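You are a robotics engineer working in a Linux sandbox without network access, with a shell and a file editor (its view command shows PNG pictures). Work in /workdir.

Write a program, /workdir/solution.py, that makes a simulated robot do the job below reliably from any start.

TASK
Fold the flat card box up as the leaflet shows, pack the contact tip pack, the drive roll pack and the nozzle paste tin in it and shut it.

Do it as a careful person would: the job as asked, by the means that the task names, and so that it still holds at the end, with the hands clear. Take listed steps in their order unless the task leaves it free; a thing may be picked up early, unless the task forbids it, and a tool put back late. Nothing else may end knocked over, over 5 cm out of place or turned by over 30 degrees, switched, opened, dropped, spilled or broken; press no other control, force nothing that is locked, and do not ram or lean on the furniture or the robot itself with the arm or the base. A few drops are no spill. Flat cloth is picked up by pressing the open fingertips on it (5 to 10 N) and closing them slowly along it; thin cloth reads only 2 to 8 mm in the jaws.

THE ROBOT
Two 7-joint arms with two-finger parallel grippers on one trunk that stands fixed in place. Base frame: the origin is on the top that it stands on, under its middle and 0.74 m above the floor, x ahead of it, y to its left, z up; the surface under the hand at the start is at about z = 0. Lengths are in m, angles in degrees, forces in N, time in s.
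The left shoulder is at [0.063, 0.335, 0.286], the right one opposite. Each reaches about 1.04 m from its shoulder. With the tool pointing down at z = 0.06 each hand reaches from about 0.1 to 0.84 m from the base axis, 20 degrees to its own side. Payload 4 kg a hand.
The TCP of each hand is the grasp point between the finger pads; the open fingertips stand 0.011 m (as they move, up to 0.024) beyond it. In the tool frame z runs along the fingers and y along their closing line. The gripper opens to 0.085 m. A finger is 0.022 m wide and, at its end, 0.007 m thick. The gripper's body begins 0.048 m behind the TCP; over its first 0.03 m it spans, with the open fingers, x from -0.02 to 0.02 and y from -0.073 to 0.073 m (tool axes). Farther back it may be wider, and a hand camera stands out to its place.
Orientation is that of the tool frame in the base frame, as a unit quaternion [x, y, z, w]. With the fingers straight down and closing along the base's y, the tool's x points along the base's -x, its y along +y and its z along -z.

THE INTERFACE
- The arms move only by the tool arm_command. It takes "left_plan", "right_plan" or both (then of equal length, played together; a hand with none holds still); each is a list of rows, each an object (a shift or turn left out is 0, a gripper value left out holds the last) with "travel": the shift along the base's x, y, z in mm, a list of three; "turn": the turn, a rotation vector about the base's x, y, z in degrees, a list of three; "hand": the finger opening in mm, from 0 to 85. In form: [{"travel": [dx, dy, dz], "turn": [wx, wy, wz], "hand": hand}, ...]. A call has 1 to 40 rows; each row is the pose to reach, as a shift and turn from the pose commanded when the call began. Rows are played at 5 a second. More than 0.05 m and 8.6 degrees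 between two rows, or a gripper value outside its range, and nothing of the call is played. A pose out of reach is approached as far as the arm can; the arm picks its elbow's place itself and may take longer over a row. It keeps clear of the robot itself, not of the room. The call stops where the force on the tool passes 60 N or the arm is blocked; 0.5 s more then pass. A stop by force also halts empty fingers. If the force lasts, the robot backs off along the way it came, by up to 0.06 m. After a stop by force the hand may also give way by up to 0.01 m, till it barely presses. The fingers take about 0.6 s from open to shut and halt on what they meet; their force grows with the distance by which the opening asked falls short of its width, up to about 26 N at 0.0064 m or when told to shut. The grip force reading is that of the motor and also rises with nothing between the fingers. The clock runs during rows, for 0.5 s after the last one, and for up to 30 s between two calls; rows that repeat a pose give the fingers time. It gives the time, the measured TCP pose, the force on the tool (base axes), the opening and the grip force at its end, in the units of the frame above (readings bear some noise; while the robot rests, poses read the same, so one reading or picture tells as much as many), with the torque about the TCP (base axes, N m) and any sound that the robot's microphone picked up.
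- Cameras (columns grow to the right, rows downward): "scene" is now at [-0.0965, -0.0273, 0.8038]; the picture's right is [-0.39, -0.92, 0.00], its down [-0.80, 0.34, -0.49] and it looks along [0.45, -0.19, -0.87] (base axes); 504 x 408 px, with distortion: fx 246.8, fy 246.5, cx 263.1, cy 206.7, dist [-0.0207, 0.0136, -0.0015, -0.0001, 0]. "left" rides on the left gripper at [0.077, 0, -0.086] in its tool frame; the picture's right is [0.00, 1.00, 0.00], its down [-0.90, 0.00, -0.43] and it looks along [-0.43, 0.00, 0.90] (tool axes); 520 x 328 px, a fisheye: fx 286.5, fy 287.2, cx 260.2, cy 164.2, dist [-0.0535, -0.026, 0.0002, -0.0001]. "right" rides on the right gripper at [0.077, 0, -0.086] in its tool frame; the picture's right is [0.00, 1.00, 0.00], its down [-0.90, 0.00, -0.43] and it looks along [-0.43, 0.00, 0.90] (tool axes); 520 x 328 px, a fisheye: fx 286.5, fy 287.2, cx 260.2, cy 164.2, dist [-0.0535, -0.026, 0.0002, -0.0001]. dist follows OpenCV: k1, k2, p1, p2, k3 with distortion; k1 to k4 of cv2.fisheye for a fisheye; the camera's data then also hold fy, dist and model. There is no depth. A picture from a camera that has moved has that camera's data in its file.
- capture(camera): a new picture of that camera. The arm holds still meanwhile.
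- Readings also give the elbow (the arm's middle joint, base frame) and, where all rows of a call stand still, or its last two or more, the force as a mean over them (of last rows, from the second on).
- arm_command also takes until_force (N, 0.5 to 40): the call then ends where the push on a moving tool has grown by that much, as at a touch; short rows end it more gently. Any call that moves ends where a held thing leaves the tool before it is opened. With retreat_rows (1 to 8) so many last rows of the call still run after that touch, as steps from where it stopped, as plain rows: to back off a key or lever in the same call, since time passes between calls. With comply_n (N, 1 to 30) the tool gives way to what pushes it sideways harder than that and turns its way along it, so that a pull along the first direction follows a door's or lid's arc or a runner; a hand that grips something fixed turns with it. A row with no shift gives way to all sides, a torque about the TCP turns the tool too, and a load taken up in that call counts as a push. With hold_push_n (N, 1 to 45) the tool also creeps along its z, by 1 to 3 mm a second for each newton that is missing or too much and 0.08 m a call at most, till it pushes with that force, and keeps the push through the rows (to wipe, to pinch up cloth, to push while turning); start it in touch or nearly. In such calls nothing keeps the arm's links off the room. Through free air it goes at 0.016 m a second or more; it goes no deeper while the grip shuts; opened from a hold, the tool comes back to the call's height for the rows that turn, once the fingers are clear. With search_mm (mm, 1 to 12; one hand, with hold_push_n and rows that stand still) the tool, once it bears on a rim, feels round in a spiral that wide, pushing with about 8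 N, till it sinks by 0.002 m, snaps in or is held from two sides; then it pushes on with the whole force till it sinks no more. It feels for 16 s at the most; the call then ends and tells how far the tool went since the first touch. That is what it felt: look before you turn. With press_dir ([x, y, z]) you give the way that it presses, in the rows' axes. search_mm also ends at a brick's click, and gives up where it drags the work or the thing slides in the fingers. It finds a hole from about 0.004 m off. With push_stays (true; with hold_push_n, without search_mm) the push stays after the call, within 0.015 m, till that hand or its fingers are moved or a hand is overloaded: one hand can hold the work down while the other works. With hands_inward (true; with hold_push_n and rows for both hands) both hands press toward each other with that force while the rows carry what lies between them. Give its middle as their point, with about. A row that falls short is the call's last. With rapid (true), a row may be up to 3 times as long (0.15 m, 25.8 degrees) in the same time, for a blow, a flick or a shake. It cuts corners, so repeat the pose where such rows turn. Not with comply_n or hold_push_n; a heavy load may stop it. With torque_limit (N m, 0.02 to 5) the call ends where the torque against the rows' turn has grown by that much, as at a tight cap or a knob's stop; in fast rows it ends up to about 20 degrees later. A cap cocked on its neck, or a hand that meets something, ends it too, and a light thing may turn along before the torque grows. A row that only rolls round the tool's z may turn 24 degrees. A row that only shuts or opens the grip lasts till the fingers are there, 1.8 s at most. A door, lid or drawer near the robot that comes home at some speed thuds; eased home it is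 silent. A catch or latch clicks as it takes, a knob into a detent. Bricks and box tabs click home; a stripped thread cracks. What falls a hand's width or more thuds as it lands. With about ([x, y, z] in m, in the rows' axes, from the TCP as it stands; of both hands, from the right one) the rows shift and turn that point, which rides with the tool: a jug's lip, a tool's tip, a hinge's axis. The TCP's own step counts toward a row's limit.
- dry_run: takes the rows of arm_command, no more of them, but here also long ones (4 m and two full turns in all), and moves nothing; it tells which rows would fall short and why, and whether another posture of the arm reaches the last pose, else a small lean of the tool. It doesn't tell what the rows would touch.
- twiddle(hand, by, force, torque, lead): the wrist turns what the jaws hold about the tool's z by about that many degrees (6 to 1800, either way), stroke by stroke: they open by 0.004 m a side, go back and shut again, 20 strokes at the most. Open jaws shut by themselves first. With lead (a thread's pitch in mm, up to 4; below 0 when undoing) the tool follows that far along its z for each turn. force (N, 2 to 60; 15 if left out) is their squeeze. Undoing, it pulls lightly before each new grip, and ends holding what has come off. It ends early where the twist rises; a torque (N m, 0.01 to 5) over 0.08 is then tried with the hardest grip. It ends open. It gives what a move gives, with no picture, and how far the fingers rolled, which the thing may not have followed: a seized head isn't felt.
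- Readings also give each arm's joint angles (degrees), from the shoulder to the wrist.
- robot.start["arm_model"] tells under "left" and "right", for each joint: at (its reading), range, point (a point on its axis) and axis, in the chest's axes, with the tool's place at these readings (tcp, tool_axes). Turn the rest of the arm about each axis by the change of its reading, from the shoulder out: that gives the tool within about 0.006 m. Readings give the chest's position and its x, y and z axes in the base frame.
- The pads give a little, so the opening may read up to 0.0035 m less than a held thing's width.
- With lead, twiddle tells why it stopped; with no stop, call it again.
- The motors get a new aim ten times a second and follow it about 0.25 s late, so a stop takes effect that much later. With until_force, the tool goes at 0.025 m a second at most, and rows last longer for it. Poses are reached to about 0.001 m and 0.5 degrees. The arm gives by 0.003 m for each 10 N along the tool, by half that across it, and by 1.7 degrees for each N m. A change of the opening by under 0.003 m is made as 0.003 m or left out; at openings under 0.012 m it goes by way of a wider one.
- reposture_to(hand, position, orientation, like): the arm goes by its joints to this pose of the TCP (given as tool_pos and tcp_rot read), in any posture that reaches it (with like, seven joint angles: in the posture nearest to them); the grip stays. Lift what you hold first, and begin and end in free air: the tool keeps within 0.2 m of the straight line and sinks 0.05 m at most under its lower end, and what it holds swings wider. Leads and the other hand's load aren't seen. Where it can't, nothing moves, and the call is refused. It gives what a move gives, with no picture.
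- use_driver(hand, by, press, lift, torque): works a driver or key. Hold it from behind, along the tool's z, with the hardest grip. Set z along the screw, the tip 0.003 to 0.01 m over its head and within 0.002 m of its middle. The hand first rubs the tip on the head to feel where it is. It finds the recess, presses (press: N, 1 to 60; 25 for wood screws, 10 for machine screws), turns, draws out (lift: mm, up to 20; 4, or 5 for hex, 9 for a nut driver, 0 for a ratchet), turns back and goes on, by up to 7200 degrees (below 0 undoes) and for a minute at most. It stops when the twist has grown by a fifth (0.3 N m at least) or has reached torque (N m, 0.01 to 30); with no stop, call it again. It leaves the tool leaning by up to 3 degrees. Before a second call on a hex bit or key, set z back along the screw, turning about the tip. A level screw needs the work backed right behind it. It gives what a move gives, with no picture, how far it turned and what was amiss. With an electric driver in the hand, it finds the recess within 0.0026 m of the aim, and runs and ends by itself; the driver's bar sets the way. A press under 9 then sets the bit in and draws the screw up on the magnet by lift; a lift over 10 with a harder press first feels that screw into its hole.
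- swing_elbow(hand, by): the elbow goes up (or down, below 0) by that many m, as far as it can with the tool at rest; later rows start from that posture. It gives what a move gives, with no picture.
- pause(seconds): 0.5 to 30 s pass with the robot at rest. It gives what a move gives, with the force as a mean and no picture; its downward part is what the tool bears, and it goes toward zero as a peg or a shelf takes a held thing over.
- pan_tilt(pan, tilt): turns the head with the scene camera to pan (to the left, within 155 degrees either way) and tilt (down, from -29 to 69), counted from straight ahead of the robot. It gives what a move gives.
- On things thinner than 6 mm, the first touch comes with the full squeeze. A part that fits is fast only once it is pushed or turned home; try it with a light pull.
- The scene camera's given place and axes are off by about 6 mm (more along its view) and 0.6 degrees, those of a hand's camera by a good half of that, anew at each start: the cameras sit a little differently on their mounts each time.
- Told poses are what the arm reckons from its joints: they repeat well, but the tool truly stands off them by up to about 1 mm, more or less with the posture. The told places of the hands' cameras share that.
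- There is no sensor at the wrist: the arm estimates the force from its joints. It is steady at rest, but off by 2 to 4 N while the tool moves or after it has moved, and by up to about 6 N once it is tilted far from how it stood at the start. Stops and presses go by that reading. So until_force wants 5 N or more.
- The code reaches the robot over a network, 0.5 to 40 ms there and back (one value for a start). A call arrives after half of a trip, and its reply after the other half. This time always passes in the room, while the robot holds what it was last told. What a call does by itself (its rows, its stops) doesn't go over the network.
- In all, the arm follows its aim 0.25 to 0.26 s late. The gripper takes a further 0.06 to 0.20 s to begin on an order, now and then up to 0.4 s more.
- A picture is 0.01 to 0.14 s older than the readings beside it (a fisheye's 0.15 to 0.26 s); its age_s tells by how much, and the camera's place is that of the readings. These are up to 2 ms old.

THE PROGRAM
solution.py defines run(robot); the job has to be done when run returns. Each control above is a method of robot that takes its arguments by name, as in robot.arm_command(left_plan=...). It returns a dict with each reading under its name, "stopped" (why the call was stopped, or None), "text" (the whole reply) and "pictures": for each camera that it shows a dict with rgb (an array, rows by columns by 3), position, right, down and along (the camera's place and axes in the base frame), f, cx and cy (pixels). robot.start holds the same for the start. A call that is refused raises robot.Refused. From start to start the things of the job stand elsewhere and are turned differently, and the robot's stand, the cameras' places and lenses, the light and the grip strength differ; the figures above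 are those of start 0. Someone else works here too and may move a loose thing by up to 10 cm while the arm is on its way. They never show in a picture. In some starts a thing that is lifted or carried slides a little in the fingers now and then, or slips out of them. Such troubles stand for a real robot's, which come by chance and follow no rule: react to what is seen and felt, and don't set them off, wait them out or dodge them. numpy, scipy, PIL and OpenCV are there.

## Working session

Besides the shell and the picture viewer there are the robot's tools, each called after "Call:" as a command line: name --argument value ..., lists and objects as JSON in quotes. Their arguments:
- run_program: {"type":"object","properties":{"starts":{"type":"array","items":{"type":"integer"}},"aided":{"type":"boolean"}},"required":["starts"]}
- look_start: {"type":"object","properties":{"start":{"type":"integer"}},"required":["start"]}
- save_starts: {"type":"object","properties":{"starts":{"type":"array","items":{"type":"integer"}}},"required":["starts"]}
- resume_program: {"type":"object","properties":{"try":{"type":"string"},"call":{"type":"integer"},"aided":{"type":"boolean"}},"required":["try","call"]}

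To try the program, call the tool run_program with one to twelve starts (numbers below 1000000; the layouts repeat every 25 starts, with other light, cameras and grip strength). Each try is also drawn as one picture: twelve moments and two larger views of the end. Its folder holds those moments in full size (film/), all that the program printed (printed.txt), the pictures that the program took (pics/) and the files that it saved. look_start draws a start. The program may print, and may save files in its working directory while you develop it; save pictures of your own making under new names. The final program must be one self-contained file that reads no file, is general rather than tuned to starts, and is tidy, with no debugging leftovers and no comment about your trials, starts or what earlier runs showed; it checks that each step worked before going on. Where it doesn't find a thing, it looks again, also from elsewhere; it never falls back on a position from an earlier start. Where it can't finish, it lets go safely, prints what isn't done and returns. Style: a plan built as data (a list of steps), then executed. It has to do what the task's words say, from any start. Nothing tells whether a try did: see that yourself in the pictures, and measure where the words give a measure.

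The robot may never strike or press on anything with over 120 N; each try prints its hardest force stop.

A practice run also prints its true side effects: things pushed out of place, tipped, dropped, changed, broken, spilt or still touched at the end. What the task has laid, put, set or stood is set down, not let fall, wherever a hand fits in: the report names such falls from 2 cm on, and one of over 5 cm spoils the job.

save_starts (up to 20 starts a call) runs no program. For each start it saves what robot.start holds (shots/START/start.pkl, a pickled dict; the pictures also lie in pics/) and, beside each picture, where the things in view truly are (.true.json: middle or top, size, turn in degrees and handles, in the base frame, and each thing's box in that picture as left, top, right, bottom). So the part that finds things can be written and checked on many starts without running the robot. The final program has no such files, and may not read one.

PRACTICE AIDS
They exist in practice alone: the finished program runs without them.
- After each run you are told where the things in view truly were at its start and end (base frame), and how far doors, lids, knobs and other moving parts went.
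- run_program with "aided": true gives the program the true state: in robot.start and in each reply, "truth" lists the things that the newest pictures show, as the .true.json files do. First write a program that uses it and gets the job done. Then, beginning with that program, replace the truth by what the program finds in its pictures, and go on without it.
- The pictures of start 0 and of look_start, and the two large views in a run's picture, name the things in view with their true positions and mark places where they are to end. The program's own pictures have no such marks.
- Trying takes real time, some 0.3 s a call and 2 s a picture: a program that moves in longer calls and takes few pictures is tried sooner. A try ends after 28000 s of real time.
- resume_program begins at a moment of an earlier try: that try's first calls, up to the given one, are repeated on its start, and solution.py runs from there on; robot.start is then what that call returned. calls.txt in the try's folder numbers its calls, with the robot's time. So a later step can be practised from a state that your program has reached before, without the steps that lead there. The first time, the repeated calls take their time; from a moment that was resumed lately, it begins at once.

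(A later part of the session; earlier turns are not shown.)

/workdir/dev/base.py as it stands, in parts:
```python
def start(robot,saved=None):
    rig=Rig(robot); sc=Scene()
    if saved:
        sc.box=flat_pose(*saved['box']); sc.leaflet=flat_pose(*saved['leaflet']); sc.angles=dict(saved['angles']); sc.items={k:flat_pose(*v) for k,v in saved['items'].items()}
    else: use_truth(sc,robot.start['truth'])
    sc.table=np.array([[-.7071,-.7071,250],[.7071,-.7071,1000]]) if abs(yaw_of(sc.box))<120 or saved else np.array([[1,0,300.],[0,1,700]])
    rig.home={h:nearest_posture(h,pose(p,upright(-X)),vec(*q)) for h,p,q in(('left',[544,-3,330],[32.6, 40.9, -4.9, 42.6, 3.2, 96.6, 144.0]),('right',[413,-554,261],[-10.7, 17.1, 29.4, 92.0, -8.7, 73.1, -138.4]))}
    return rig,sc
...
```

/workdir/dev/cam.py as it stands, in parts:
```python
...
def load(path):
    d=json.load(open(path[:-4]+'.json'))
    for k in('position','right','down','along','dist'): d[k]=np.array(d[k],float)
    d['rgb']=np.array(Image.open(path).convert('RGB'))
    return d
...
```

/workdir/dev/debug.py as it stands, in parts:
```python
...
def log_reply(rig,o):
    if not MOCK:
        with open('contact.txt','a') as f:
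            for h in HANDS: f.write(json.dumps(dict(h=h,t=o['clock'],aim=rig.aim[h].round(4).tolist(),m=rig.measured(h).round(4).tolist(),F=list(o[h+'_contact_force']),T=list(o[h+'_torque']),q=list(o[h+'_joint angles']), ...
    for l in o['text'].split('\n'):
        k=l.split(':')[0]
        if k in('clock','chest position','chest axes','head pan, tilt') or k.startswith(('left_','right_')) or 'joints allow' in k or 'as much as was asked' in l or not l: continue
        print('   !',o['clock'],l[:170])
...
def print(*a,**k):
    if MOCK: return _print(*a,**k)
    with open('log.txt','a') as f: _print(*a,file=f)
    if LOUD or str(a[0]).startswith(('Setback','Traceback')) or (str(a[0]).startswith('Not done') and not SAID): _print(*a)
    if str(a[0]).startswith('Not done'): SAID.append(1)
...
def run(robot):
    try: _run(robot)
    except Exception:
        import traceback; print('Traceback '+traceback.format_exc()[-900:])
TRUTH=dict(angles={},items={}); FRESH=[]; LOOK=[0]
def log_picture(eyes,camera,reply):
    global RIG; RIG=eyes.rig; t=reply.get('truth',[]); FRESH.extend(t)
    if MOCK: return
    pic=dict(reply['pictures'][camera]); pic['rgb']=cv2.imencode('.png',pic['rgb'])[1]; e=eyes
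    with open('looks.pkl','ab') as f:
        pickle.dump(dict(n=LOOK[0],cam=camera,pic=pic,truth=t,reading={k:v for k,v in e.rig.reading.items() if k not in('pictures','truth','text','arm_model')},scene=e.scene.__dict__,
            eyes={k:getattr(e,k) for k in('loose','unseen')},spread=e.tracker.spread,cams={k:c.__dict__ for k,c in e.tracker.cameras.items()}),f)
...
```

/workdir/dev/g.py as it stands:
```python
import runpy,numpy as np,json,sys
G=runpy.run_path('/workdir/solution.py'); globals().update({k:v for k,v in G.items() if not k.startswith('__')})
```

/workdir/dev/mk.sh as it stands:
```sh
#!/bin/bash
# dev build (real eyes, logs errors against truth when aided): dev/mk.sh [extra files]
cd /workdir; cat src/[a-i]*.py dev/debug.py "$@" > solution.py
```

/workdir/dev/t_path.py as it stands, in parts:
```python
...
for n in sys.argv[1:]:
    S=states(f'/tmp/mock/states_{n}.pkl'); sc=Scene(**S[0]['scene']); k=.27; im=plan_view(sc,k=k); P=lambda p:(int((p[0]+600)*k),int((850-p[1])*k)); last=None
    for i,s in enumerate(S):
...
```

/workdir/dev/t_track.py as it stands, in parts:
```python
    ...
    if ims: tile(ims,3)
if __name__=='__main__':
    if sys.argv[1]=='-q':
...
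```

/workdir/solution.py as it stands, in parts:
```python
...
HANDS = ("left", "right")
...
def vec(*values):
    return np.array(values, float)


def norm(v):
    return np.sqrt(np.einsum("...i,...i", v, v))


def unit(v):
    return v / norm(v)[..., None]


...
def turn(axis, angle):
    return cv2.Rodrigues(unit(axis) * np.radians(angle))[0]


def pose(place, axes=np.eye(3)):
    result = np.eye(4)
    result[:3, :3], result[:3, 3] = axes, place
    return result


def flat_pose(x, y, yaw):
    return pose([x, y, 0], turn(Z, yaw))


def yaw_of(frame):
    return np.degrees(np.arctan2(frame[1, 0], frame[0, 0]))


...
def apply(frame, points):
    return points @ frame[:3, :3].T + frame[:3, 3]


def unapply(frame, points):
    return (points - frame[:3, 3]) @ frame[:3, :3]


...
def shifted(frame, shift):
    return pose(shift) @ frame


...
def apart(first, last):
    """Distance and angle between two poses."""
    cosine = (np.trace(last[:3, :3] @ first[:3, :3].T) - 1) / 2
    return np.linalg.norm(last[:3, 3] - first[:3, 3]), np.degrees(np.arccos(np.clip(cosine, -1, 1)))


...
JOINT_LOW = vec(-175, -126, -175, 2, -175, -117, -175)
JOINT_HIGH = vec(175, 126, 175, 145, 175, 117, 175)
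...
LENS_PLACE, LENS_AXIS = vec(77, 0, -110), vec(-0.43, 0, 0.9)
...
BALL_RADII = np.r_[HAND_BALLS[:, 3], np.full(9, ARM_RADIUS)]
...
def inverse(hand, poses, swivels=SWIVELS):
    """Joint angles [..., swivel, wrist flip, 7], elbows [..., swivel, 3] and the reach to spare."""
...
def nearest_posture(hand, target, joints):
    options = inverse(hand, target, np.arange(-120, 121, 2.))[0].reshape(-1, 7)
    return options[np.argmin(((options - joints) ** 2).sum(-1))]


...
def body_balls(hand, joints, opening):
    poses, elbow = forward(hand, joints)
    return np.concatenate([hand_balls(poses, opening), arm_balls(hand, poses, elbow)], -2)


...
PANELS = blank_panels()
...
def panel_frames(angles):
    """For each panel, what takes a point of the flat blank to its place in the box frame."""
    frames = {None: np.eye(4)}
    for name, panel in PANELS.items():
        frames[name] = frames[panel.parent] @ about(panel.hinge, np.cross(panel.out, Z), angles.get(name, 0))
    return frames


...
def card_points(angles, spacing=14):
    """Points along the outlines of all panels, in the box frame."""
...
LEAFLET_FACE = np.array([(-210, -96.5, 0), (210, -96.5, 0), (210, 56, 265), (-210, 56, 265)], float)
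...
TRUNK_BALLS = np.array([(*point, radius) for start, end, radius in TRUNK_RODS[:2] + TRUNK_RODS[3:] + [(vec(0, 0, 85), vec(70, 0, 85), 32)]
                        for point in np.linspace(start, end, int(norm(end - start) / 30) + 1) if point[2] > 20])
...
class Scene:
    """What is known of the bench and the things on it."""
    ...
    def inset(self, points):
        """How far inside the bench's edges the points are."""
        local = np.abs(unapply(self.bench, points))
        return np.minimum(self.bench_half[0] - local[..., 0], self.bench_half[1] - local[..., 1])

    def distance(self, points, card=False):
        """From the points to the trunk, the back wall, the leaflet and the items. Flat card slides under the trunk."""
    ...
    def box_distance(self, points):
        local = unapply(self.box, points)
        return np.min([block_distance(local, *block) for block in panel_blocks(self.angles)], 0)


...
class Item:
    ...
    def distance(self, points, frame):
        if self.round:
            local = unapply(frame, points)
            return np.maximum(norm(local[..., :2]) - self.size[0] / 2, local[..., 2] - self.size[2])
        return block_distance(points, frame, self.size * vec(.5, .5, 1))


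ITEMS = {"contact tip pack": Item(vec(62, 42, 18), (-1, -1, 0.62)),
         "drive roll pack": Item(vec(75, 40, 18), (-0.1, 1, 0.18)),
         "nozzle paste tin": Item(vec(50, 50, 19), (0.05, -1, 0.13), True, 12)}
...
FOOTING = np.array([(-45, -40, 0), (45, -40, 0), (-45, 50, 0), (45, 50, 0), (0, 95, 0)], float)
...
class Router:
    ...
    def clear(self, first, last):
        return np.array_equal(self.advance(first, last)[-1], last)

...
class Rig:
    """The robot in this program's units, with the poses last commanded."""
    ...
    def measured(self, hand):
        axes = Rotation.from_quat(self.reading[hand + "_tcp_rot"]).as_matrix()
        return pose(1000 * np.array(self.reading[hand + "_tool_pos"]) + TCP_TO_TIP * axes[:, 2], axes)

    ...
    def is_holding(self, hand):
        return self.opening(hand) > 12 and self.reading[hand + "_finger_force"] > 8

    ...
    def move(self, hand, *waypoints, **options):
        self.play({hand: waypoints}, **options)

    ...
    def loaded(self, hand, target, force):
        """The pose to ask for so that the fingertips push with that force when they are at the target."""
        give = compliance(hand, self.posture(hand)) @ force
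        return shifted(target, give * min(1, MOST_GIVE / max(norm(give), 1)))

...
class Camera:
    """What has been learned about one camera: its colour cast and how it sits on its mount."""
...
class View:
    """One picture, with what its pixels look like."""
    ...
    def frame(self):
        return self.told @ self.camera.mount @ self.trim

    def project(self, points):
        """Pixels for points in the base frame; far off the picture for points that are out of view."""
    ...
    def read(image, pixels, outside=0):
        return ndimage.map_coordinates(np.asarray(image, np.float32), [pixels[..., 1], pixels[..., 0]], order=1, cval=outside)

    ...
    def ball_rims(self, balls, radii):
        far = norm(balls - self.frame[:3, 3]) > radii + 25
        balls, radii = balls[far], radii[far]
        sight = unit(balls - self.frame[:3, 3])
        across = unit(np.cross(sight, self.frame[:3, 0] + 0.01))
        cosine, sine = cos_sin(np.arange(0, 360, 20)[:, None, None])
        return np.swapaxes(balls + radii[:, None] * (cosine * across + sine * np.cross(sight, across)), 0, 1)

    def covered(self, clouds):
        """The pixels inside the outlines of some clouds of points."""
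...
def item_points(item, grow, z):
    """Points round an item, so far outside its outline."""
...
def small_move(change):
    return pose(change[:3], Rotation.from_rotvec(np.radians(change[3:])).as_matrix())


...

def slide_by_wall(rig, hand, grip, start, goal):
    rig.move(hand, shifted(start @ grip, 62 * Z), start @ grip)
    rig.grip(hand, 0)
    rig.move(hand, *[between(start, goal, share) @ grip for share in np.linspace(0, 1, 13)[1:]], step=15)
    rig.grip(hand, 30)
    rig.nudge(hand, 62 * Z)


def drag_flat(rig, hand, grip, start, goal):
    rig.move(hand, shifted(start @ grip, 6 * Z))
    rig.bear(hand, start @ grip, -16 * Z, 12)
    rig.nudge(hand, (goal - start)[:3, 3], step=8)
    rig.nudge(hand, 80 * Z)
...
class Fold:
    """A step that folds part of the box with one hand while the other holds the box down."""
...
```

Call:
run_program --starts '[6,7,13,10]' --aided true

```text
start 6: the program ran to its end; ended at 149 s after 95 calls; force stops 0; side effects: none; picture: runs/069_start6/film.png
truly, at the start (base frame, m): flat card box middle [0.294, -0.431, 0.002], turned 17.0 degrees; contact tip pack middle [0.444, -0.634, 0.009], turned -123.0 degrees; flat card box inside top [0.294, -0.43, 0.003], turned 17.0 degrees; drive roll pack middle [0.516, -0.5, 0.009], turned -87.0 degrees; nozzle paste tin middle [0.558, -0.682, 0.01], turned -128.0 degrees; leaflet middle [0.455, -0.09, 0.133], turned -63.0 degrees; flat card box inner wall middle [0.342, -0.587, 0.002], turned to -0.0 degrees (shut 90.0, open 0.0); flat card box wall top middle [0.333, -0.559, 0.002], turned to -0.0 degrees (shut 90.0, open 0.0); flat card box right front ear middle [0.432, -0.496, 0.002], turned to -0.0 degrees (shut 90.0, open 0.0); flat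 card box front wall middle [0.325, -0.53, 0.002], turned to -0.0 degrees (shut 90.0, open 0.0); flat card box left front ear middle [0.216, -0.563, 0.002], turned to -0.0 degrees (shut 90.0, open 0.0); flat card box right side middle [0.402, -0.398, 0.002], turned to -0.0 degrees (shut 90.0, open 0.0); flat card box right lid wing middle [0.332, -0.206, 0.002], turned to 0.0 degrees (shut 90.0, open 0.0); flat card box left side middle [0.186, -0.465, 0.002], turned to -0.0 degrees (shut 90.0, open 0.0); flat card box right back ear middle [0.372, -0.3, 0.002], turned to 0.0 degrees (shut 90.0, open 0.0); flat card box back wall middle [0.264, -0.333, 0.002], turned to -0.0 degrees (shut 90.0, open 0.0)
truly, at the end (base frame, m): flat card box middle [0.289, -0.435, 0.002], turned 17.0 degrees; contact tip pack middle [0.444, -0.634, 0.009], turned -123.0 degrees; flat card box inside top [0.289, -0.433, 0.003], turned 17.0 degrees; drive roll pack middle [0.516, -0.5, 0.009], turned -87.0 degrees; nozzle paste tin middle [0.558, -0.682, 0.01], turned -128.0 degrees; flat card box right side middle [0.371, -0.41, 0.028], turned to 93.0 degrees (shut 90.0, open 0.0); flat card box right front ear middle [0.417, -0.495, 0.029], turned to -41.2 degrees (shut 90.0, open 0.0); flat card box right back ear middle [0.361, -0.313, 0.029], turned to -41.2 degrees (shut 90.0, open 0.0); flat card box back wall middle [0.259, -0.336, 0.002], turned to 0.1 degrees (shut 90.0, open 0.0); flat card box left side middle [0.181, -0.468, 0.002], turned to 0.1 degrees (shut 90.0, open 0.0); flat card box left back ear middle [0.151, -0.37, 0.002], turned to 0.1 degrees (shut 90.0, open 0.0); flat card box front wall middle [0.32, -0.534, 0.002], turned to 0.0 degrees (shut 90.0,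 open 0.0); flat card box left front ear middle [0.212, -0.566, 0.002], turned to 0.0 degrees (shut 90.0, open 0.0); flat card box wall top middle [0.329, -0.562, 0.002], turned to -0.0 degrees (shut 90.0, open 0.0); flat card box inner wall middle [0.337, -0.59, 0.002], turned to -0.0 degrees (shut 90.0, open 0.0); flat card box lid middle [0.23, -0.242, 0.002], turned to -0.1 degrees (shut 90.0, open 0.0)
truly, parts that move: flat card box inner wall turns from 90 (shut) to 0 (open) degrees: -0 at the start, -0 to -0 on the way, -0 at the end; flat card box wall top turns from 90 (shut) to 0 (open) degrees: -0 at the start, -0 to -0 on the way, -0 at the end; flat card box right front ear turns from 90 (shut) to 0 (open) degrees: -0 at the start, -75.7 to -0 on the way, -41.2 at the end; flat card box front wall turns from 90 (shut) to 0 (open) degrees: -0 at the start, -0 to -0 on the way, 0 at the end; flat card box left front ear turns from 90 (shut) to 0 (open) degrees: -0 at the start, -0 to -0 on the way, 0 at the end; flat card box right side turns from 90 (shut) to 0 (open) degrees: -0 at the start, -0 to 160.1 on the way, 93 at the end; flat card box right lid wing turns from 90 (shut) to 0 (open) degrees: 0 at the start, 0 to 0 on the way, 0 at the end; flat card box left side turns from 90 (shut) to 0 (open) degrees: -0 at the start, -0 to 0.1 on the way, 0.1 at the end
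Traceback 51, in run
    try: _run(robot)
         ~~~~^^^^^^^
  File "solution.py", line 2279, in run
    execute(cell, plan)
    ~~~~~~~^^^^^^^^^^^^
  File "solution.py", line 2256, in execute
    cell.take_stock()
    ~~~~~~~~~~~~~~~^^
  File "solution.py", line 1843, in take_stock
    eyes.watch_box(HANDS)
    ~~~~~~~~~~~~~~^^^^^^^
  File "solution.py", line 1380, in watch_box
    log_box(self, shift)
    ~~~~~~~^^^^^^^^^^^^^
  File "solution.py", line 2370, in log_box
    if k in eyes.leads or (t is not None and abs(a-t)>5): out.append(f"{short(k)} {a:.0f}"+('' if t is None else f"({t:.0f})"+'!'*(abs(a-t)>8))+(f" c{eyes.leads[k]:.0f}" if k in eyes.leads else '')+'?'*(k in eyes.unseen))
                                                                                                                              ~~~^^~~~~~~~~~~~
TypeError: can't multiply sequence by non-int of type 'numpy.bool'

start 7: the program ran to its end; ended at 137 s after 79 calls; force stops 0; side effects: none; picture: runs/069_start7/film.png
truly, at the start (base frame, m): flat card box middle [0.283, -0.417, 0.002], turned 28.0 degrees; contact tip pack middle [0.497, -0.547, 0.009], turned -136.0 degrees; flat card box inside top [0.282, -0.416, 0.003], turned 28.0 degrees; drive roll pack middle [0.608, -0.633, 0.009], turned 99.0 degrees; nozzle paste tin middle [0.424, -0.653, 0.01], turned -11.0 degrees; flat card box inner wall middle [0.359, -0.561, 0.002], turned to -0.0 degrees (shut 90.0, open 0.0); leaflet middle [0.538, -0.102, 0.133], turned -32.0 degrees; flat card box wall top middle [0.345, -0.535, 0.002], turned to -0.0 degrees (shut 90.0, open 0.0); flat card box front wall middle [0.331, -0.509, 0.002], turned to -0.0 degrees (shut 90.0, open 0.0); flat card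 box right front ear middle [0.431, -0.455, 0.002], turned to -0.0 degrees (shut 90.0, open 0.0); flat card box left front ear middle [0.231, -0.561, 0.002], turned to -0.0 degrees (shut 90.0, open 0.0); flat card box right side middle [0.382, -0.364, 0.002], turned to -0.0 degrees (shut 90.0, open 0.0); flat card box left side middle [0.183, -0.471, 0.002], turned to -0.0 degrees (shut 90.0, open 0.0); flat card box back wall middle [0.234, -0.326, 0.002], turned to -0.0 degrees (shut 90.0, open 0.0); flat card box right back ear middle [0.334, -0.274, 0.002], turned to 0.0 degrees (shut 90.0, open 0.0)
truly, at the end (base frame, m): flat card box middle [0.279, -0.421, 0.002], turned 28.0 degrees; contact tip pack middle [0.497, -0.547, 0.009], turned -136.0 degrees; flat card box inside top [0.278, -0.42, 0.003], turned 28.0 degrees; drive roll pack middle [0.608, -0.633, 0.009], turned 99.0 degrees; nozzle paste tin middle [0.424, -0.653, 0.01], turned -11.0 degrees; flat card box right side middle [0.354, -0.381, 0.028], turned to 91.3 degrees (shut 90.0, open 0.0); flat card box right front ear middle [0.415, -0.458, 0.028], turned to -37.0 degrees (shut 90.0, open 0.0); flat card box right back ear middle [0.324, -0.287, 0.028], turned to -36.9 degrees (shut 90.0, open 0.0); flat card box back wall middle [0.23, -0.33, 0.002], turned to 0.1 degrees (shut 90.0, open 0.0); flat card box left side middle [0.179, -0.474, 0.002], turned to 0.1 degrees (shut 90.0, open 0.0); flat card box front wall middle [0.327, -0.512, 0.002], turned to 0.1 degrees (shut 90.0, open 0.0); flat card box left back ear middle [0.131, -0.384, 0.002], turned to 0.1 degrees (shut 90.0, open 0.0); flat card box wall top middle [0.341, -0.539, 0.002], turned to -0.0 degrees (shut 90.0, open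 0.0); flat card box left front ear middle [0.227, -0.565, 0.002], turned to 0.0 degrees (shut 90.0, open 0.0); flat card box inner wall middle [0.355, -0.564, 0.002], turned to -0.0 degrees (shut 90.0, open 0.0); flat card box lid middle [0.184, -0.244, 0.002], turned to -0.1 degrees (shut 90.0, open 0.0)
truly, parts that move: flat card box inner wall turns from 90 (shut) to 0 (open) degrees: -0 at the start, -0 to -0 on the way, -0 at the end; flat card box wall top turns from 90 (shut) to 0 (open) degrees: -0 at the start, -0 to -0 on the way, -0 at the end; flat card box front wall turns from 90 (shut) to 0 (open) degrees: -0 at the start, -0 to 0.1 on the way, 0.1 at the end; flat card box right front ear turns from 90 (shut) to 0 (open) degrees: -0 at the start, -69.9 to -0 on the way, -37 at the end; flat card box left front ear turns from 90 (shut) to 0 (open) degrees: -0 at the start, -0 to -0 on the way, 0 at the end; flat card box right side turns from 90 (shut) to 0 (open) degrees: -0 at the start, -0 to 158.3 on the way, 91.3 at the end; flat card box left side turns from 90 (shut) to 0 (open) degrees: -0 at the start, -0 to 0.1 on the way, 0.1 at the end; flat card box back wall turns from 90 (shut) to 0 (open) degrees: -0 at the start, -0 to 0.1 on the way, 0.1 at the end
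Traceback 51, in run
    try: _run(robot)
         ~~~~^^^^^^^
  File "solution.py", line 2279, in run
    execute(cell, plan)
    ~~~~~~~^^^^^^^^^^^^
  File "solution.py", line 2256, in execute
    cell.take_stock()
    ~~~~~~~~~~~~~~~^^
  File "solution.py", line 1843, in take_stock
    eyes.watch_box(HANDS)
    ~~~~~~~~~~~~~~^^^^^^^
  File "solution.py", line 1380, in watch_box
    log_box(self, shift)
    ~~~~~~~^^^^^^^^^^^^^
  File "solution.py", line 2370, in log_box
    if k in eyes.leads or (t is not None and abs(a-t)>5): out.append(f"{short(k)} {a:.0f}"+('' if t is None else f"({t:.0f})"+'!'*(abs(a-t)>8))+(f" c{eyes.leads[k]:.0f}" if k in eyes.leads else '')+'?'*(k in eyes.unseen))
                                                                                                                              ~~~^^~~~~~~~~~~~
TypeError: can't multiply sequence by non-int of type 'numpy.bool'

start 13: the program ran to its end; ended at 129 s after 75 calls; force stops 0; side effects: none; picture: runs/069_start13/film.png
truly, at the start (base frame, m): flat card box middle [0.085, -0.167, 0.002], turned -177.0 degrees; contact tip pack middle [0.155, 0.272, 0.009], turned 142.0 degrees; flat card box inside top [0.085, -0.168, 0.003], turned -177.0 degrees; drive roll pack middle [0.246, 0.243, 0.009], turned -83.0 degrees; nozzle paste tin middle [0.131, 0.107, 0.01], turned -119.0 degrees; flat card box left front ear middle [0.193, -0.059, 0.002], turned to -0.0 degrees (shut 90.0, open 0.0); flat card box left side middle [0.198, -0.161, 0.002], turned to -0.0 degrees (shut 90.0, open 0.0); flat card box inner wall middle [0.077, -0.004, 0.002], turned to -0.0 degrees (shut 90.0, open 0.0); flat card box wall top middle [0.078, -0.034, 0.002], turned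 to -0.0 degrees (shut 90.0, open 0.0); flat card box front wall middle [0.08, -0.063, 0.002], turned to -0.0 degrees (shut 90.0, open 0.0); flat card box left back ear middle [0.203, -0.263, 0.002], turned to 0.0 degrees (shut 90.0, open 0.0)
truly, at the end (base frame, m): flat card box middle [0.084, -0.167, 0.002], turned -177.0 degrees; contact tip pack middle [0.155, 0.272, 0.009], turned 142.0 degrees; flat card box inside top [0.084, -0.168, 0.003], turned -177.0 degrees; drive roll pack middle [0.246, 0.243, 0.009], turned -83.0 degrees; nozzle paste tin middle [0.131, 0.107, 0.01], turned -119.0 degrees; flat card box left side middle [0.17, -0.162, 0.028], turned to 91.7 degrees (shut 90.0, open 0.0); flat card box left front ear middle [0.183, -0.065, 0.029], turned to -38.4 degrees (shut 90.0, open 0.0); flat card box right side middle [-0.029, -0.172, 0.002], turned to 0.1 degrees (shut 90.0, open 0.0); flat card box right front ear middle [-0.034, -0.07, 0.002], turned to 0.0 degrees (shut 90.0, open 0.0); flat card box front wall middle [0.079, -0.063, 0.002], turned to 0.0 degrees (shut 90.0, open 0.0); flat card box left back ear middle [0.193, -0.257, 0.029], turned to -38.4 degrees (shut 90.0, open 0.0); flat card box wall top middle [0.077, -0.034, 0.002], turned to -0.0 degrees (shut 90.0, open 0.0); flat card box right back ear middle [-0.023, -0.275, 0.002], turned to 0.1 degrees (shut 90.0, open 0.0); flat card box inner wall middle [0.076, -0.004, 0.002], turned to -0.0 degrees (shut 90.0, open 0.0); flat card box back wall middle [0.09, -0.27, 0.002], turned to 0.0 degrees (shut 90.0, open 0.0); leaflet middle [-0.222, -0.118, 0.133], turned 73.0 degrees
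truly, parts that move: flat card box left front ear turns from 90 (shut) to 0 (open) degrees: -0 at the start, -72.2 to -0 on the way, -38.4 at the end; flat card box left side turns from 90 (shut) to 0 (open) degrees: -0 at the start, -0 to 159.1 on the way, 91.7 at the end; flat card box inner wall turns from 90 (shut) to 0 (open) degrees: -0 at the start, -0 to -0 on the way, -0 at the end; flat card box wall top turns from 90 (shut) to 0 (open) degrees: -0 at the start, -0 to -0 on the way, -0 at the end; flat card box front wall turns from 90 (shut) to 0 (open) degrees: -0 at the start, -0 to -0 on the way, 0 at the end; flat card box left back ear turns from 90 (shut) to 0 (open) degrees: 0 at the start, -72.2 to 0 on the way, -38.4 at the end; flat card box left lid wing turns from 90 (shut) to 0 (open) degrees: 0 at the start, 0 to 0 on the way, 0 at the end; flat card box lid flap turns from 90 (shut) to 0 (open) degrees: 0 at the start, 0 to 0 on the way, 0 at the end
Traceback 51, in run
    try: _run(robot)
         ~~~~^^^^^^^
  File "solution.py", line 2279, in run
    execute(cell, plan)
    ~~~~~~~^^^^^^^^^^^^
  File "solution.py", line 2256, in execute
    cell.take_stock()
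    ~~~~~~~~~~~~~~~^^
  File "solution.py", line 1843, in take_stock
    eyes.watch_box(HANDS)
    ~~~~~~~~~~~~~~^^^^^^^
  File "solution.py", line 1380, in watch_box
    log_box(self, shift)
    ~~~~~~~^^^^^^^^^^^^^
  File "solution.py", line 2370, in log_box
    if k in eyes.leads or (t is not None and abs(a-t)>5): out.append(f"{short(k)} {a:.0f}"+('' if t is None else f"({t:.0f})"+'!'*(abs(a-t)>8))+(f" c{eyes.leads[k]:.0f}" if k in eyes.leads else '')+'?'*(k in eyes.unseen))
                                                                                                                              ~~~^^~~~~~~~~~~~
TypeError: can't multiply sequence by non-int of type 'numpy.bool'

start 10: the program ran to its end; ended at 126 s after 70 calls; force stops 0; side effects: none; picture: runs/069_start10/film.png
truly, at the start (base frame, m): flat card box middle [0.27, -0.39, 0.002], turned 70.0 degrees; contact tip pack middle [0.36, -0.639, 0.009], turned 122.0 degrees; flat card box inside top [0.269, -0.389, 0.003], turned 70.0 degrees; drive roll pack middle [0.469, -0.545, 0.009], turned -60.0 degrees; nozzle paste tin middle [0.459, -0.68, 0.01], turned -27.0 degrees; leaflet middle [0.546, -0.211, 0.133], turned -66.0 degrees; flat card box left front ear middle [0.328, -0.531, 0.002], turned to -0.0 degrees (shut 90.0, open 0.0); flat card box inner wall middle [0.423, -0.445, 0.002], turned to -0.0 degrees (shut 90.0, open 0.0); flat card box wall top middle [0.395, -0.435, 0.002], turned to -0.0 degrees (shut 90.0, open 0.0); flat card box front wall middle [0.367, -0.425, 0.002], turned to -0.0 degrees (shut 90.0, open 0.0); flat card box left side middle [0.232, -0.496, 0.002], turned to -0.0 degrees (shut 90.0, open 0.0); flat card box right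 front ear middle [0.405, -0.318, 0.002], turned to -0.0 degrees (shut 90.0, open 0.0); flat card box right side middle [0.309, -0.283, 0.002], turned to -0.0 degrees (shut 90.0, open 0.0); flat card box right back ear middle [0.212, -0.249, 0.002], turned to 0.0 degrees (shut 90.0, open 0.0)
truly, at the end (base frame, m): flat card box middle [0.27, -0.39, 0.002], turned 70.0 degrees; contact tip pack middle [0.36, -0.639, 0.009], turned 122.0 degrees; flat card box inside top [0.268, -0.39, 0.003], turned 70.0 degrees; drive roll pack middle [0.469, -0.545, 0.009], turned -60.0 degrees; nozzle paste tin middle [0.459, -0.68, 0.01], turned -27.0 degrees; flat card box right side middle [0.299, -0.31, 0.028], turned to 91.8 degrees (shut 90.0, open 0.0); flat card box right back ear middle [0.214, -0.26, 0.029], turned to -38.6 degrees (shut 90.0, open 0.0); flat card box left side middle [0.232, -0.497, 0.002], turned to 0.1 degrees (shut 90.0, open 0.0); flat card box left back ear middle [0.135, -0.462, 0.002], turned to 0.1 degrees (shut 90.0, open 0.0); flat card box back wall middle [0.173, -0.355, 0.002], turned to 0.1 degrees (shut 90.0, open 0.0); flat card box right front ear middle [0.395, -0.325, 0.029], turned to -38.6 degrees (shut 90.0, open 0.0); flat card box left front ear middle [0.328, -0.531, 0.002], turned to 0.0 degrees (shut 90.0, open 0.0); flat card box front wall middle [0.367, -0.425, 0.002], turned to 0.0 degrees (shut 90.0, open 0.0); flat card box wall top middle [0.395, -0.435, 0.002], turned to -0.0 degrees (shut 90.0, open 0.0); flat card box right lid wing middle [0.112, -0.225, 0.002], turned to -0.0 degrees (shut 90.0, open 0.0); flat card box lid middle [0.08, -0.322, 0.002], turned to -0.1 degrees (shut 90.0, open 0.0)
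truly, parts that move: flat card box left front ear turns from 90 (shut) to 0 (open) degrees: -0 at the start, -0 to -0 on the way, 0 at the end; flat card box inner wall turns from 90 (shut) to 0 (open) degrees: -0 at the start, -0 to -0 on the way, -0 at the end; flat card box wall top turns from 90 (shut) to 0 (open) degrees: -0 at the start, -0 to -0 on the way, -0 at the end; flat card box front wall turns from 90 (shut) to 0 (open) degrees: -0 at the start, -0 to -0 on the way, 0 at the end; flat card box left side turns from 90 (shut) to 0 (open) degrees: -0 at the start, -0 to 0.1 on the way, 0.1 at the end; flat card box right front ear turns from 90 (shut) to 0 (open) degrees: -0 at the start, -72.1 to -0 on the way, -38.6 at the end; flat card box right side turns from 90 (shut) to 0 (open) degrees: -0 at the start, -0 to 159 on the way, 91.8 at the end; flat card box right back ear turns from 90 (shut) to 0 (open) degrees: 0 at the start, -72.1 to 0.1 on the way, -38.6 at the end
Traceback 51, in run
    try: _run(robot)
         ~~~~^^^^^^^
  File "solution.py", line 2279, in run
    execute(cell, plan)
    ~~~~~~~^^^^^^^^^^^^
  File "solution.py", line 2256, in execute
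    cell.take_stock()
    ~~~~~~~~~~~~~~~^^
  File "solution.py", line 1843, in take_stock
    eyes.watch_box(HANDS)
    ~~~~~~~~~~~~~~^^^^^^^
  File "solution.py", line 1380, in watch_box
    log_box(self, shift)
    ~~~~~~~^^^^^^^^^^^^^
  File "solution.py", line 2370, in log_box
    if k in eyes.leads or (t is not None and abs(a-t)>5): out.append(f"{short(k)} {a:.0f}"+('' if t is None else f"({t:.0f})"+'!'*(abs(a-t)>8))+(f" c{eyes.leads[k]:.0f}" if k in eyes.leads else '')+'?'*(k in eyes.unseen))
                                                                                                                              ~~~^^~~~~~~~~~~~
TypeError: can't multiply sequence by non-int of type 'numpy.bool'
```

```bash
cd /workdir && export OMP_NUM_THREADS=1 OPENBLAS_NUM_THREADS=1 && sed -i "s/'!'\*(abs(a-t)>8)/'!'*int(abs(a-t)>8)/; s/traceback.format_exc()\[-900:\]/' | '.join(l.strip() for l in traceback.format_exc().split('\\\\n') if l.strip() and not set(l.strip())<=set('~^'))[-420:]/" dev/debug.py && cat runs/069_start6/log.txt | cut -c1-130 | head -20; cat dev/leaflets.txt; cat > dev/mock.py <<'E'
"""Kinematic stand-in for the robot with a crude renderer. usage: mock.py START [fault ...]"""
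import sys, os, pickle, json, numpy as np, time, cv2, types
from scipy.spatial.transform import Rotation as Rot
M=types.ModuleType('sol'); sys.modules['sol']=M; G=M.__dict__; exec(compile(open(os.environ.get('SOL','/workdir/solution.py')).read(),'solution.py','exec'),G)
N=int(sys.argv[1]); FAULTS=dict((f.split('=')[0],f.split('=')[1]) for f in sys.argv[2:]); os.makedirs('/tmp/mock',exist_ok=True)
G['MOCK']='/tmp/mock/states_'+sys.argv[1]; open(G['MOCK']+'.pkl','wb')
globals().update({k:v for k,v in G.items() if not k.startswith('__') and k not in('print','run')})
BL=eval(open('/workdir/dev/leaflets.txt').read()); rng=np.random.default_rng(N+int(FAULTS.get('seed',0)))
W=Scene(); HELD={}; FLAGS=set()
for f in ('scene','left','right'):
  for t in json.load(open(f'/workdir/shots/{N}/pics/000_{f}.true.json'))['things']:
    if 'centre' not in t: continue
    fr=flat_pose(t['centre'][0]*1000,t['centre'][1]*1000,t.get('yaw',0))
    if t['name']=='flat card box': W.box=fr
    elif t['name']=='leaflet': W.leaflet=fr
    elif t['name'] in ITEMS: W.items[t['name']]=fr
if N in BL: W.leaflet=flat_pose(*BL[N])
if abs(yaw_of(W.box))<120: W.bench=flat_pose(0,0,-45)@flat_pose(304,105,0); W.bench_half=vec(594,353)
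else: W.bench=flat_pose(0,0,90)@flat_pose(150*(W.box[1,3]>100),52,0); W.bench_half=vec(550+150*(W.box[1,3]>100),353)
for n in ITEMS:
    while n not in W.items:
        p=apply(W.box,vec(rng.uniform(-200,200),rng.uniform(-450,-250),0))
        if W.distance(p[None]+9*Z)[0]>60 and W.inset(p)>60: W.items[n]=flat_pose(*p[:2],rng.uniform(0,180))
COL=dict(zip(ITEMS,[(30,70,200),(30,150,60),(220,50,50)]))
def render(pic,st):
    v=View.__new__(View); v.lens=pic; v.told=pose(1000*np.array(pic['position']),np.column_stack([pic[k] for k in('right','down','along')])); v.camera=Camera(0); v.trim=pic['err']; eye=v.frame[:3,3]
    h,w=pic['rgb'].shape[:2]; im=np.full((2*h,2*w,3),170,np.uint8); polys=[]
    def paint(P,c):
        P=np.vstack([np.linspace(a,b,int(norm(b-a)/12)+1,endpoint=False) for a,b in zip(P,np.roll(P,-1,0))]); L=unapply(v.frame,P); r=np.hypot(L[:,0],L[:,1]); a=np.arctan2(r,L[:,2])
        if a.min()>1.01 and len(P)<60: return
        a=np.minimum(a,1.01); L=np.column_stack([L[:,:2]/r[:,None]*np.sin(a)[:,None],np.cos(a)])*500
        cv2.fillPoly(im,[((v.project(apply(v.frame,L))*2+.5)*16).astype(np.int32)],tuple(map(float,c)),shift=4)
    def prism(F,O,z0,z1,c):
        lo,hi=[apply(F,O*vec(1,1,0)+z*Z) for z in(z0,z1)]; mid=(lo.mean(0)+hi.mean(0))/2
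        for P in [lo,hi]+[np.array([lo[k-1],lo[k],hi[k],hi[k-1]]) for k in range(len(O))]:
            n=unit(np.cross(P[1]-P[0],P[2]-P[0])); n*=np.sign(n@(P.mean(0)-mid))
            if n@(eye-P[0])>0: polys.append((norm(P.mean(0)-eye)+1000*(P[:,2].max()<3.5),P,np.array(c)*(.62+.3*n[2]+.08*n[0])))
    sq=np.array([(-1,-1,0),(1,-1,0),(1,1,0),(-1,1,0)],float); hx,hy=W.bench_half
    paint(apply(W.bench,np.array([(-hx,hy,0),(hx,hy,0),(hx,hy,300),(-hx,hy,300)])),(70,70,70))
    for x in np.linspace(-hx,hx,9)[:-1]:
        for y in np.linspace(-hy,hy,5)[:-1]:
            c=apply(W.bench,vec(x+hx/8,y+hy/4,0))
            if unit(c-eye)@v.frame[:3,2]>.1: paint(apply(W.bench,sq*vec(hx/8+.5,hy/4+.5,0)+vec(x+hx/8,y+hy/4,0)),(112,128,142))
    F=panel_frames(W.angles)
    for n,p in PANELS.items(): prism(W.box@F[n],p.outline,0,3,(205,176,133))
    for n,f in W.items.items():
        it=ITEMS[n]; prism(f,item_points(it,0,0) if it.round else sq*it.size/2,it.bright_from,it.size[2],COL[n])
    polys.append((norm(apply(W.leaflet,120*Z)-eye),apply(W.leaflet,LEAFLET_FACE),(205,200,188)))
    for _,P,c in sorted(polys,key=lambda p:-p[0]): paint(P,c)
    im=cv2.resize(im,(w,h),interpolation=cv2.INTER_AREA); v.light=im[...,0]
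    for hd in HANDS:
        k=np.r_[:10] if hd==pic['cam'] else np.r_[:len(BALL_RADII)]; im[v.covered(v.ball_rims(body_balls(hd,np.array(st[hd+'_joint angles']),st[hd+'_gripper_width']*1000)[k],BALL_RADII[k]-3))]=60
    im[v.covered(v.ball_rims(TRUNK_BALLS[:,:3],TRUNK_BALLS[:,3]))]=50
    return im
TNAME={v:k for k,v in G.get('TN',{}).items()}
def truth():
    T=[dict(name=n,centre=f[:3,3]/1000,yaw=yaw_of(f),tilt=0) for n,f in [('flat card box',W.box),*W.items.items()]]
    return T+[dict(name='flat card box '+TNAME[k],centre=[0,0,0],now=W.angles.get(k,0)) for k in TNAME]
def shove(fr,others):
    for _ in range(200):
        new=shifted(fr,turn(Z,rng.uniform(0,360))@vec(rng.uniform(50,100),0,0))
        if others(new): return new
    return fr
class Mock:
    class Refused(Exception): pass
    def __init__(s,n):
        s.start=pickle.load(open(f'/workdir/shots/{n}/start.pkl','rb')); s.st={k:v for k,v in s.start.items()}; s.n=0; s.t=0; s.pt=s.start['head pan, tilt']; s.moves=0
        s.err={c:small_move(rng.normal(size=6)*np.repeat((4,.4) if c=='scene' else (2,.2),3)) for c in('scene',*HANDS)}
    def reply(s,text=''):
        s.n+=1; o=dict(s.st); o.update(stopped=None,text=text,clock=round(s.t,1)); return o
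    def tip(s,h):
        R=Rot.from_quat(s.st[h+'_tcp_rot']).as_matrix(); return pose(np.array(s.st[h+'_tool_pos'])*1000+24*R[:,2],R)
    def put(s,h,p,R,like=None):
        T=pose(np.array(p)*1000+24*R[:,2],R); q=nearest_posture(h,T,np.array(like if like is not None else s.st[h+'_joint angles']))
        m=np.minimum(q-JOINT_LOW,JOINT_HIGH-q).min()
        if m<2 or inverse(h,T)[2]<2: print('REACH',s.n+1,h,np.round(p,3),round(m),file=sys.stderr)
        s.st[h+'_tool_pos']=list(p); s.st[h+'_tcp_rot']=Rot.from_matrix(R).as_quat().tolist(); s.st[h+'_joint angles']=q
        if h in HELD: W.items[HELD[h][0]]=T@HELD[h][1]
    def drop(s,h):
        n=HELD.pop(h)[0]; f=W.items[n]; W.items[n]=pose([*f[:2,3],3*(W.box_distance(f[None,:3,3]*vec(1,1,0)+4*Z)[0]<2)],turn(Z,yaw_of(f))); s.st[h+'_finger_force']=0
    def hand(s,h,w):
        if w==0 and h not in HELD and 'fold' not in FLAGS and s.st[h+'_gripper_width']>.045:
            for n,f in W.items.items():
                if norm(f[:3,3]-s.tip(h)[:3,3])<20: HELD[h]=(n,np.linalg.inv(s.tip(h))@f); s.st[h+'_finger_force']=26
        if w>0 and h in HELD: s.drop(h)
        s.st[h+'_gripper_width']=(ITEMS[HELD[h][0]].size[1] if h in HELD else w or 2.9*('flap' in FLAGS and s.tip(h)[2,3]>60))/1000
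    def arm_command(s,**k):
        for h in HANDS:
            rows=k.get(h+'_plan')
            if not rows: continue
            p=np.array(s.st[h+'_tool_pos']); R=Rot.from_quat(s.st[h+'_tcp_rot']).as_matrix(); last=np.zeros(3); assert len(rows)<=40
            for i,r in enumerate(rows):
                t=np.array(r.get('travel',[0,0,0])); assert np.linalg.norm(t-last)<=50.01; last=t; assert 0<=r.get('hand',0)<=85
                if i%3==0 or i==len(rows)-1: s.put(h,p+t/1000,Rot.from_rotvec(np.radians(r.get('turn',[0,0,0]))).as_matrix()@R)
                if 'hand' in r: s.hand(h,r['hand'])
            s.t+=.5+.2*len(rows)
        return s.reply('heard: click, click' if 'click' in FLAGS else '')
    def reposture_to(s,hand,position,orientation,like=None):
        s.t+=1+np.abs(np.array(like)-s.st[hand+'_joint angles']).max()/30; s.put(hand,position,Rot.from_quat(orientation).as_matrix(),like)
        if hand in HELD and rng.random()<float(FAULTS.get('slip',0)): print('FAULT slip',HELD[hand][0]); s.drop(hand); s.st[hand+'_gripper_width']=0
        if rng.random()<float(FAULTS.get('box',0)):
            inside={n:np.linalg.inv(W.box)@f for n,f in W.items.items() if np.abs(unapply(W.box,f[:3,3])).max()<80}; V=replace(W,items={n:f for n,f in W.items.items() if n not in inside})
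            W.box=shove(W.box,lambda b:V.distance(apply(b,card_points(W.angles)),card=True).min()>5 and W.inset(apply(b,FOOTING)).min()>20); W.items.update({n:W.box@f for n,f in inside.items()}); print('FAULT box')
        for n,f in W.items.items():
            if rng.random()<float(FAULTS.get('item',0)) and W.box_distance(f[None,:3,3])[0]>10 and f[2,3]<1:
                V=replace(W,items={k:x for k,x in W.items.items() if k!=n}); W.items[n]=shove(f,lambda g:min(V.distance(g[None,:3,3]+9*Z)[0],V.box_distance(g[None,:3,3])[0],V.inset(g[:3,3]))>50); print('FAULT item',n)
        return s.reply()
    def pause(s,seconds): assert .5<=seconds<=30; s.t+=seconds; return s.reply()
    def pan_tilt(s,pan,tilt): assert abs(pan)<=155 and -29<=tilt<=69; s.pt=(pan,tilt); return s.reply()
    def capture(s,camera):
        pic=dict(s.start['pictures'][camera],cam=camera,err=s.err[camera])
        if camera=='scene':
            R=turn(Z,s.pt[0])@turn(Y,s.pt[1]); F=pose(vec(-160,0,800)+turn(Z,s.pt[0])@vec(69,0,4),R@np.column_stack([-Y,-Z,X]))
        else: a=unit(LENS_AXIS); F=s.tip(camera)@pose(LENS_PLACE,np.column_stack([Y,np.cross(a,Y),a]))
        pic.update(position=F[:3,3]/1000,right=F[:3,0],down=F[:3,1],along=F[:3,2]); pic['rgb']=render(pic,s.st); s.n+=1
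        if 'dump' in FAULTS: cv2.imwrite(f'/tmp/mock/pic_{s.n}_{camera}.png',pic['rgb'][...,::-1])
        return dict(pictures={camera:pic},truth=truth(),text='',stopped=None)
Rig.bear=lambda s,h,t,f,l: s.move(h,s.loaded(h,t,f)) or t
Rig.lag=lambda s,h,d: 5.
def hook(cls):
    act=cls.act
    def new(s,cell,work,hold):
        e=apart(cell.scene.box,W.box); fail=rng.random()<float(FAULTS.get('fold',0)) or e[0]>8
        if e[0]>4 or e[1]>2: print('BAD BOX',np.round(e,1))
        FLAGS.update(['fold']+['flap']*(cls is CreaseBack and not fail)+['click']*(cls is RollFront and not fail))
        try: act(s,cell,work,hold)
        finally: FLAGS.clear()
        if fail: return print('FAULT fold',s)
        W.angles.update({k:v+rng.uniform(-1,2) for k,v in s.result.items()}); W.box=W.box@flat_pose(*rng.normal(0,1.5,2),rng.normal(0,.5))
    cls.act=new
for c in Fold.__subclasses__(): hook(c)
for name,sd in(('slide_by_wall',2),('drag_flat',10)):
    def new(rig,hand,grip,start,goal,old=G[name],sd=sd):
        FLAGS.add('fold'); old(rig,hand,grip,start,goal); FLAGS.clear(); b=goal@flat_pose(*rng.normal(0,sd,2),rng.normal(0,sd/4))
        for n,f in W.items.items():
            if np.abs(unapply(W.box,f[:3,3])).max()<80: W.items[n]=b@np.linalg.inv(W.box)@f
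        W.box=b
    G[name]=new
if __name__=='__main__':
    m=Mock(N); t=time.time(); G['run'](m)
    print('mock ok',m.n,'calls',round(m.t),'s; cpu',round(time.time()-t),'inside',sum(np.abs(unapply(W.box,f[:3,3])).max()<70 for f in W.items.values()))
E
dev/mk.sh; python3 dev/mock.py 6 2>&1 | cut -c1-170 | grep -v "^choice\|catch\|top lag\|overfold" | head -70
```

```text
  items 0 dri 14.3/-3 noz 26.3/0
  look 1 t15 afresh m0.97 sd6.4 err [3.8 4.4] 0.6
  look 2 t31 1.5 m0.96 sd3.4 err [0.9 3.3] 0.3
  look 3 t50 1.5 m0.95 sd1.4 err [ 0.1 -0.1] 0.2
  look 4 t68 1.5 m0.95 sd2.0 err [0.5 0.1] 0.2
  look 5 t81 1.5 m0.96 sd1.4 err [ 0.1 -0.2] 0.2
  items 6 dri 2.4/-3 noz 10.7/0
  items 7 con 1.1/1
choice raise the right side 0.82 right [153.5   0.    3. ] [ 0.   0.2 -1. ] hold [-25.    0.   10.1] [-0.  -0.6 -0.8]
  look 8 t116 1.5 m0.96 sd1.2 err [-0.4 -0. ] 0.2
   catch off -4.9 [13.6  0.7  5.6] table -0.1
   top lag 3.6 7.9
   overfold [-0.7  3.9 17.9] [-3.1 -0.4 -3.2]
Traceback 51, in run
    try: _run(robot)
         ~~~~^^^^^^^
  File "solution.py", line 2279, in run
    execute(cell, plan)
    ~~~~~~~^^^^^^^^^^^^
  File "solution.py", line 2256, in execute
{1:(-142,268,89.5),13:(-219,-123,74),16:(-192,-156,86),17:(-184,-184,98),18:(-196,-142,99.5),20:(-162,282,77),9:(-202,-102,83)}
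  items 0 con 23.2/1 dri 11.3/-3 noz 50.8/0
  look 1 t2 afresh m0.98 sd6.3 err [7.7 4.3] 0.8
  look 2 t11 1.5 m0.98 sd3.3 err [ 0.8 -0.6] 0.0
  look 3 t25 1.5 m0.98 sd1.4 err [0.2 0.1] -0.0
  look 4 t39 1.5 m0.98 sd1.9 err [0.5 0.1] 0.1
  look 5 t48 1.5 m0.98 sd1.3 err [0. 0.] 0.1
  items 6 con 1.9/4 dri 0.4/1 noz 9.2/0
  look 7 t57 1.5 m0.98 sd1.2 err [-0.1 -0.1] 0.0
  look 8 t83 1.5 m0.98 sd1.2 err [-0.  0.] 0.0 Rside 91(92) c63 Rbear -39(-36) c-0? Rfear -39(-39) c24
Done: raise the right side 83.2 cpu 10
  look 9 t90 1.5 m0.99 sd1.1 err [-0.  -0.2] 0.0 Rbear -37(-36) c23
  look 10 t116 1.5 m0.99 sd1.2 err [-0. -0.] -0.0 Lside 90(90) c59 Lbear -39(-38) c36 Lfear -37(-39) c8
Done: raise the left side 116.1 cpu 14
  look 11 t125 1.5 m0.99 sd0.9 err [-0.1  0. ] -0.0
  look 12 t142 1.5 m0.99 sd1.0 err [-0.  -0.1] 0.0 Lfear 90(91) c4
Done: fold the left front ear in 142.0 cpu 16
slide right 0.8 [-44. -22.] 90 pinch
  look 13 t147 1.5 m0.97 sd1.2 err [-0.  -0.2] 0.0
  look 14 t154 1.5 m0.97 sd1.7 err [0.  0.2] -0.1
slide right 0.92 [ -0.5 -24. ] 54 pinch
  look 15 t159 1.5 m0.98 sd1.2 err [0.  0.2] -0.0
  look 16 t166 1.5 m0.97 sd1.4 err [-0.2  0.2] 0.1
  look 17 t180 1.5 m0.98 sd0.9 err [0.1 0. ] 0.0
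  look 18 t196 1.5 m0.98 sd1.0 err [0.  0.1] 0.0 Rbear 89(92) c1?
   inspect Rbear
  look 19 t206 1.5 m0.98 sd0.9 err [0.1 0. ] 0.0 Rbear -8(92)! c-0?
   inspect Rbear
  look 20 t216 1.5 m0.98 sd0.9 err [-0.   0.1] 0.0 Rbear 89(92) c11
Done: fold the right back ear in 216.2 cpu 21
  look 21 t226 1.5 m0.98 sd0.8 err [0.1 0.1] 0.0
  look 22 t242 1.5 m0.98 sd0.9 err [ 0.2 -0.2] 0.0 Rfear 91(92) c13
Done: fold the right front ear in 242.4 cpu 22
slide right 0.83 [ 66. -66.] -9 pinch
  look 23 t251 1.5 m0.97 sd1.0 err [-0.   0.1] 0.0
  look 24 t258 1.5 m0.97 sd1.2 err [-0.2  0.1] 0.1
  look 25 t277 1.5 m0.98 sd0.8 err [-0.2  0.1] 0.0
  look 26 t294 1.5 m0.98 sd0.8 err [-0.2 -0.1] 0.0 Lbear 88(89) c22
Done: fold the left back ear in 293.7 cpu 25
  look 27 t306 1.5 m0.95 sd0.8 err [ 0.1 -0.2] -0.0
   ! 309.6 heard: click, click
   ! 310.3 heard: click, click
   ! 311.4 heard: click, click
   ! 312.1 heard: click, click
   ! 316.2 heard: click, click
   ! 317.7 heard: click, click
   ! 323.4 heard: click, click
   ! 329.3 heard: click, click
   ! 330.8 heard: click, click
   ! 332.9 heard: click, click
   lock 7 7.0 [0. 0. 0.]  click, click click, click click, click click, click
   ! 334.4 heard: click, click
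  look 28 t337 1.5 m0.97 sd1.0 err [-0.1 -0.3] -0.0 front 90(89) c137 top 98(83)! c6 inner 71(99)! c1?
Done: roll the front wall over the ears and lock it 337.0 cpu 27
slide left 0.92 [  22. -110.] 45 pinch
  look 29 t340 1.5 m0.96 sd1.1 err [-0.8 -0.3] -0.1
  look 30 t347 1.5 m0.98 sd1.1 err [-0.8  0. ] -0.1
  look 31 t360 1.5 m0.99 sd0.8 err [-0.4 -0.1] -0.1
  look 32 t392 1.5 m0.98 sd0.8 err [-0.3  0.1] -0.1 back 9(7) c69 lid 9(10) c28 flap 41(41) c15
Done: fold the back wall up and lay the lid back 391.6 cpu 32
  look 33 t406 1.5 m0.97 sd0.8 err [-0.3  0.2] -0.0
  look 34 t432 1.5 m0.98 sd0.9 err [-0.2  0.2] -0.0 Lwing 90(92) c6
Done: fold the lid's left wing 432.0 cpu 34
  look 35 t444 1.5 m0.98 sd0.9 err [-0.  0.] -0.0
  look 36 t462 1.5 m0.98 sd0.9 err [-0.1  0. ] -0.0 flap 65(66) c9
Done: fold the lid's flap 461.5 cpu 36
  look 37 t475 1.5 m0.98 sd0.9 err [-0.2 -0. ] -0.1
  look 38 t501 1.5 m0.98 sd0.9 err [-0.2  0.1] -0.0 Rwing 88(91) c23
Done: fold the lid's right wing 501.4 cpu 38
  items 39 con 0.8/-1
  look 40 t523 1.5 m0.97 sd1.0 err [-0.3  0.2] -0.0
```

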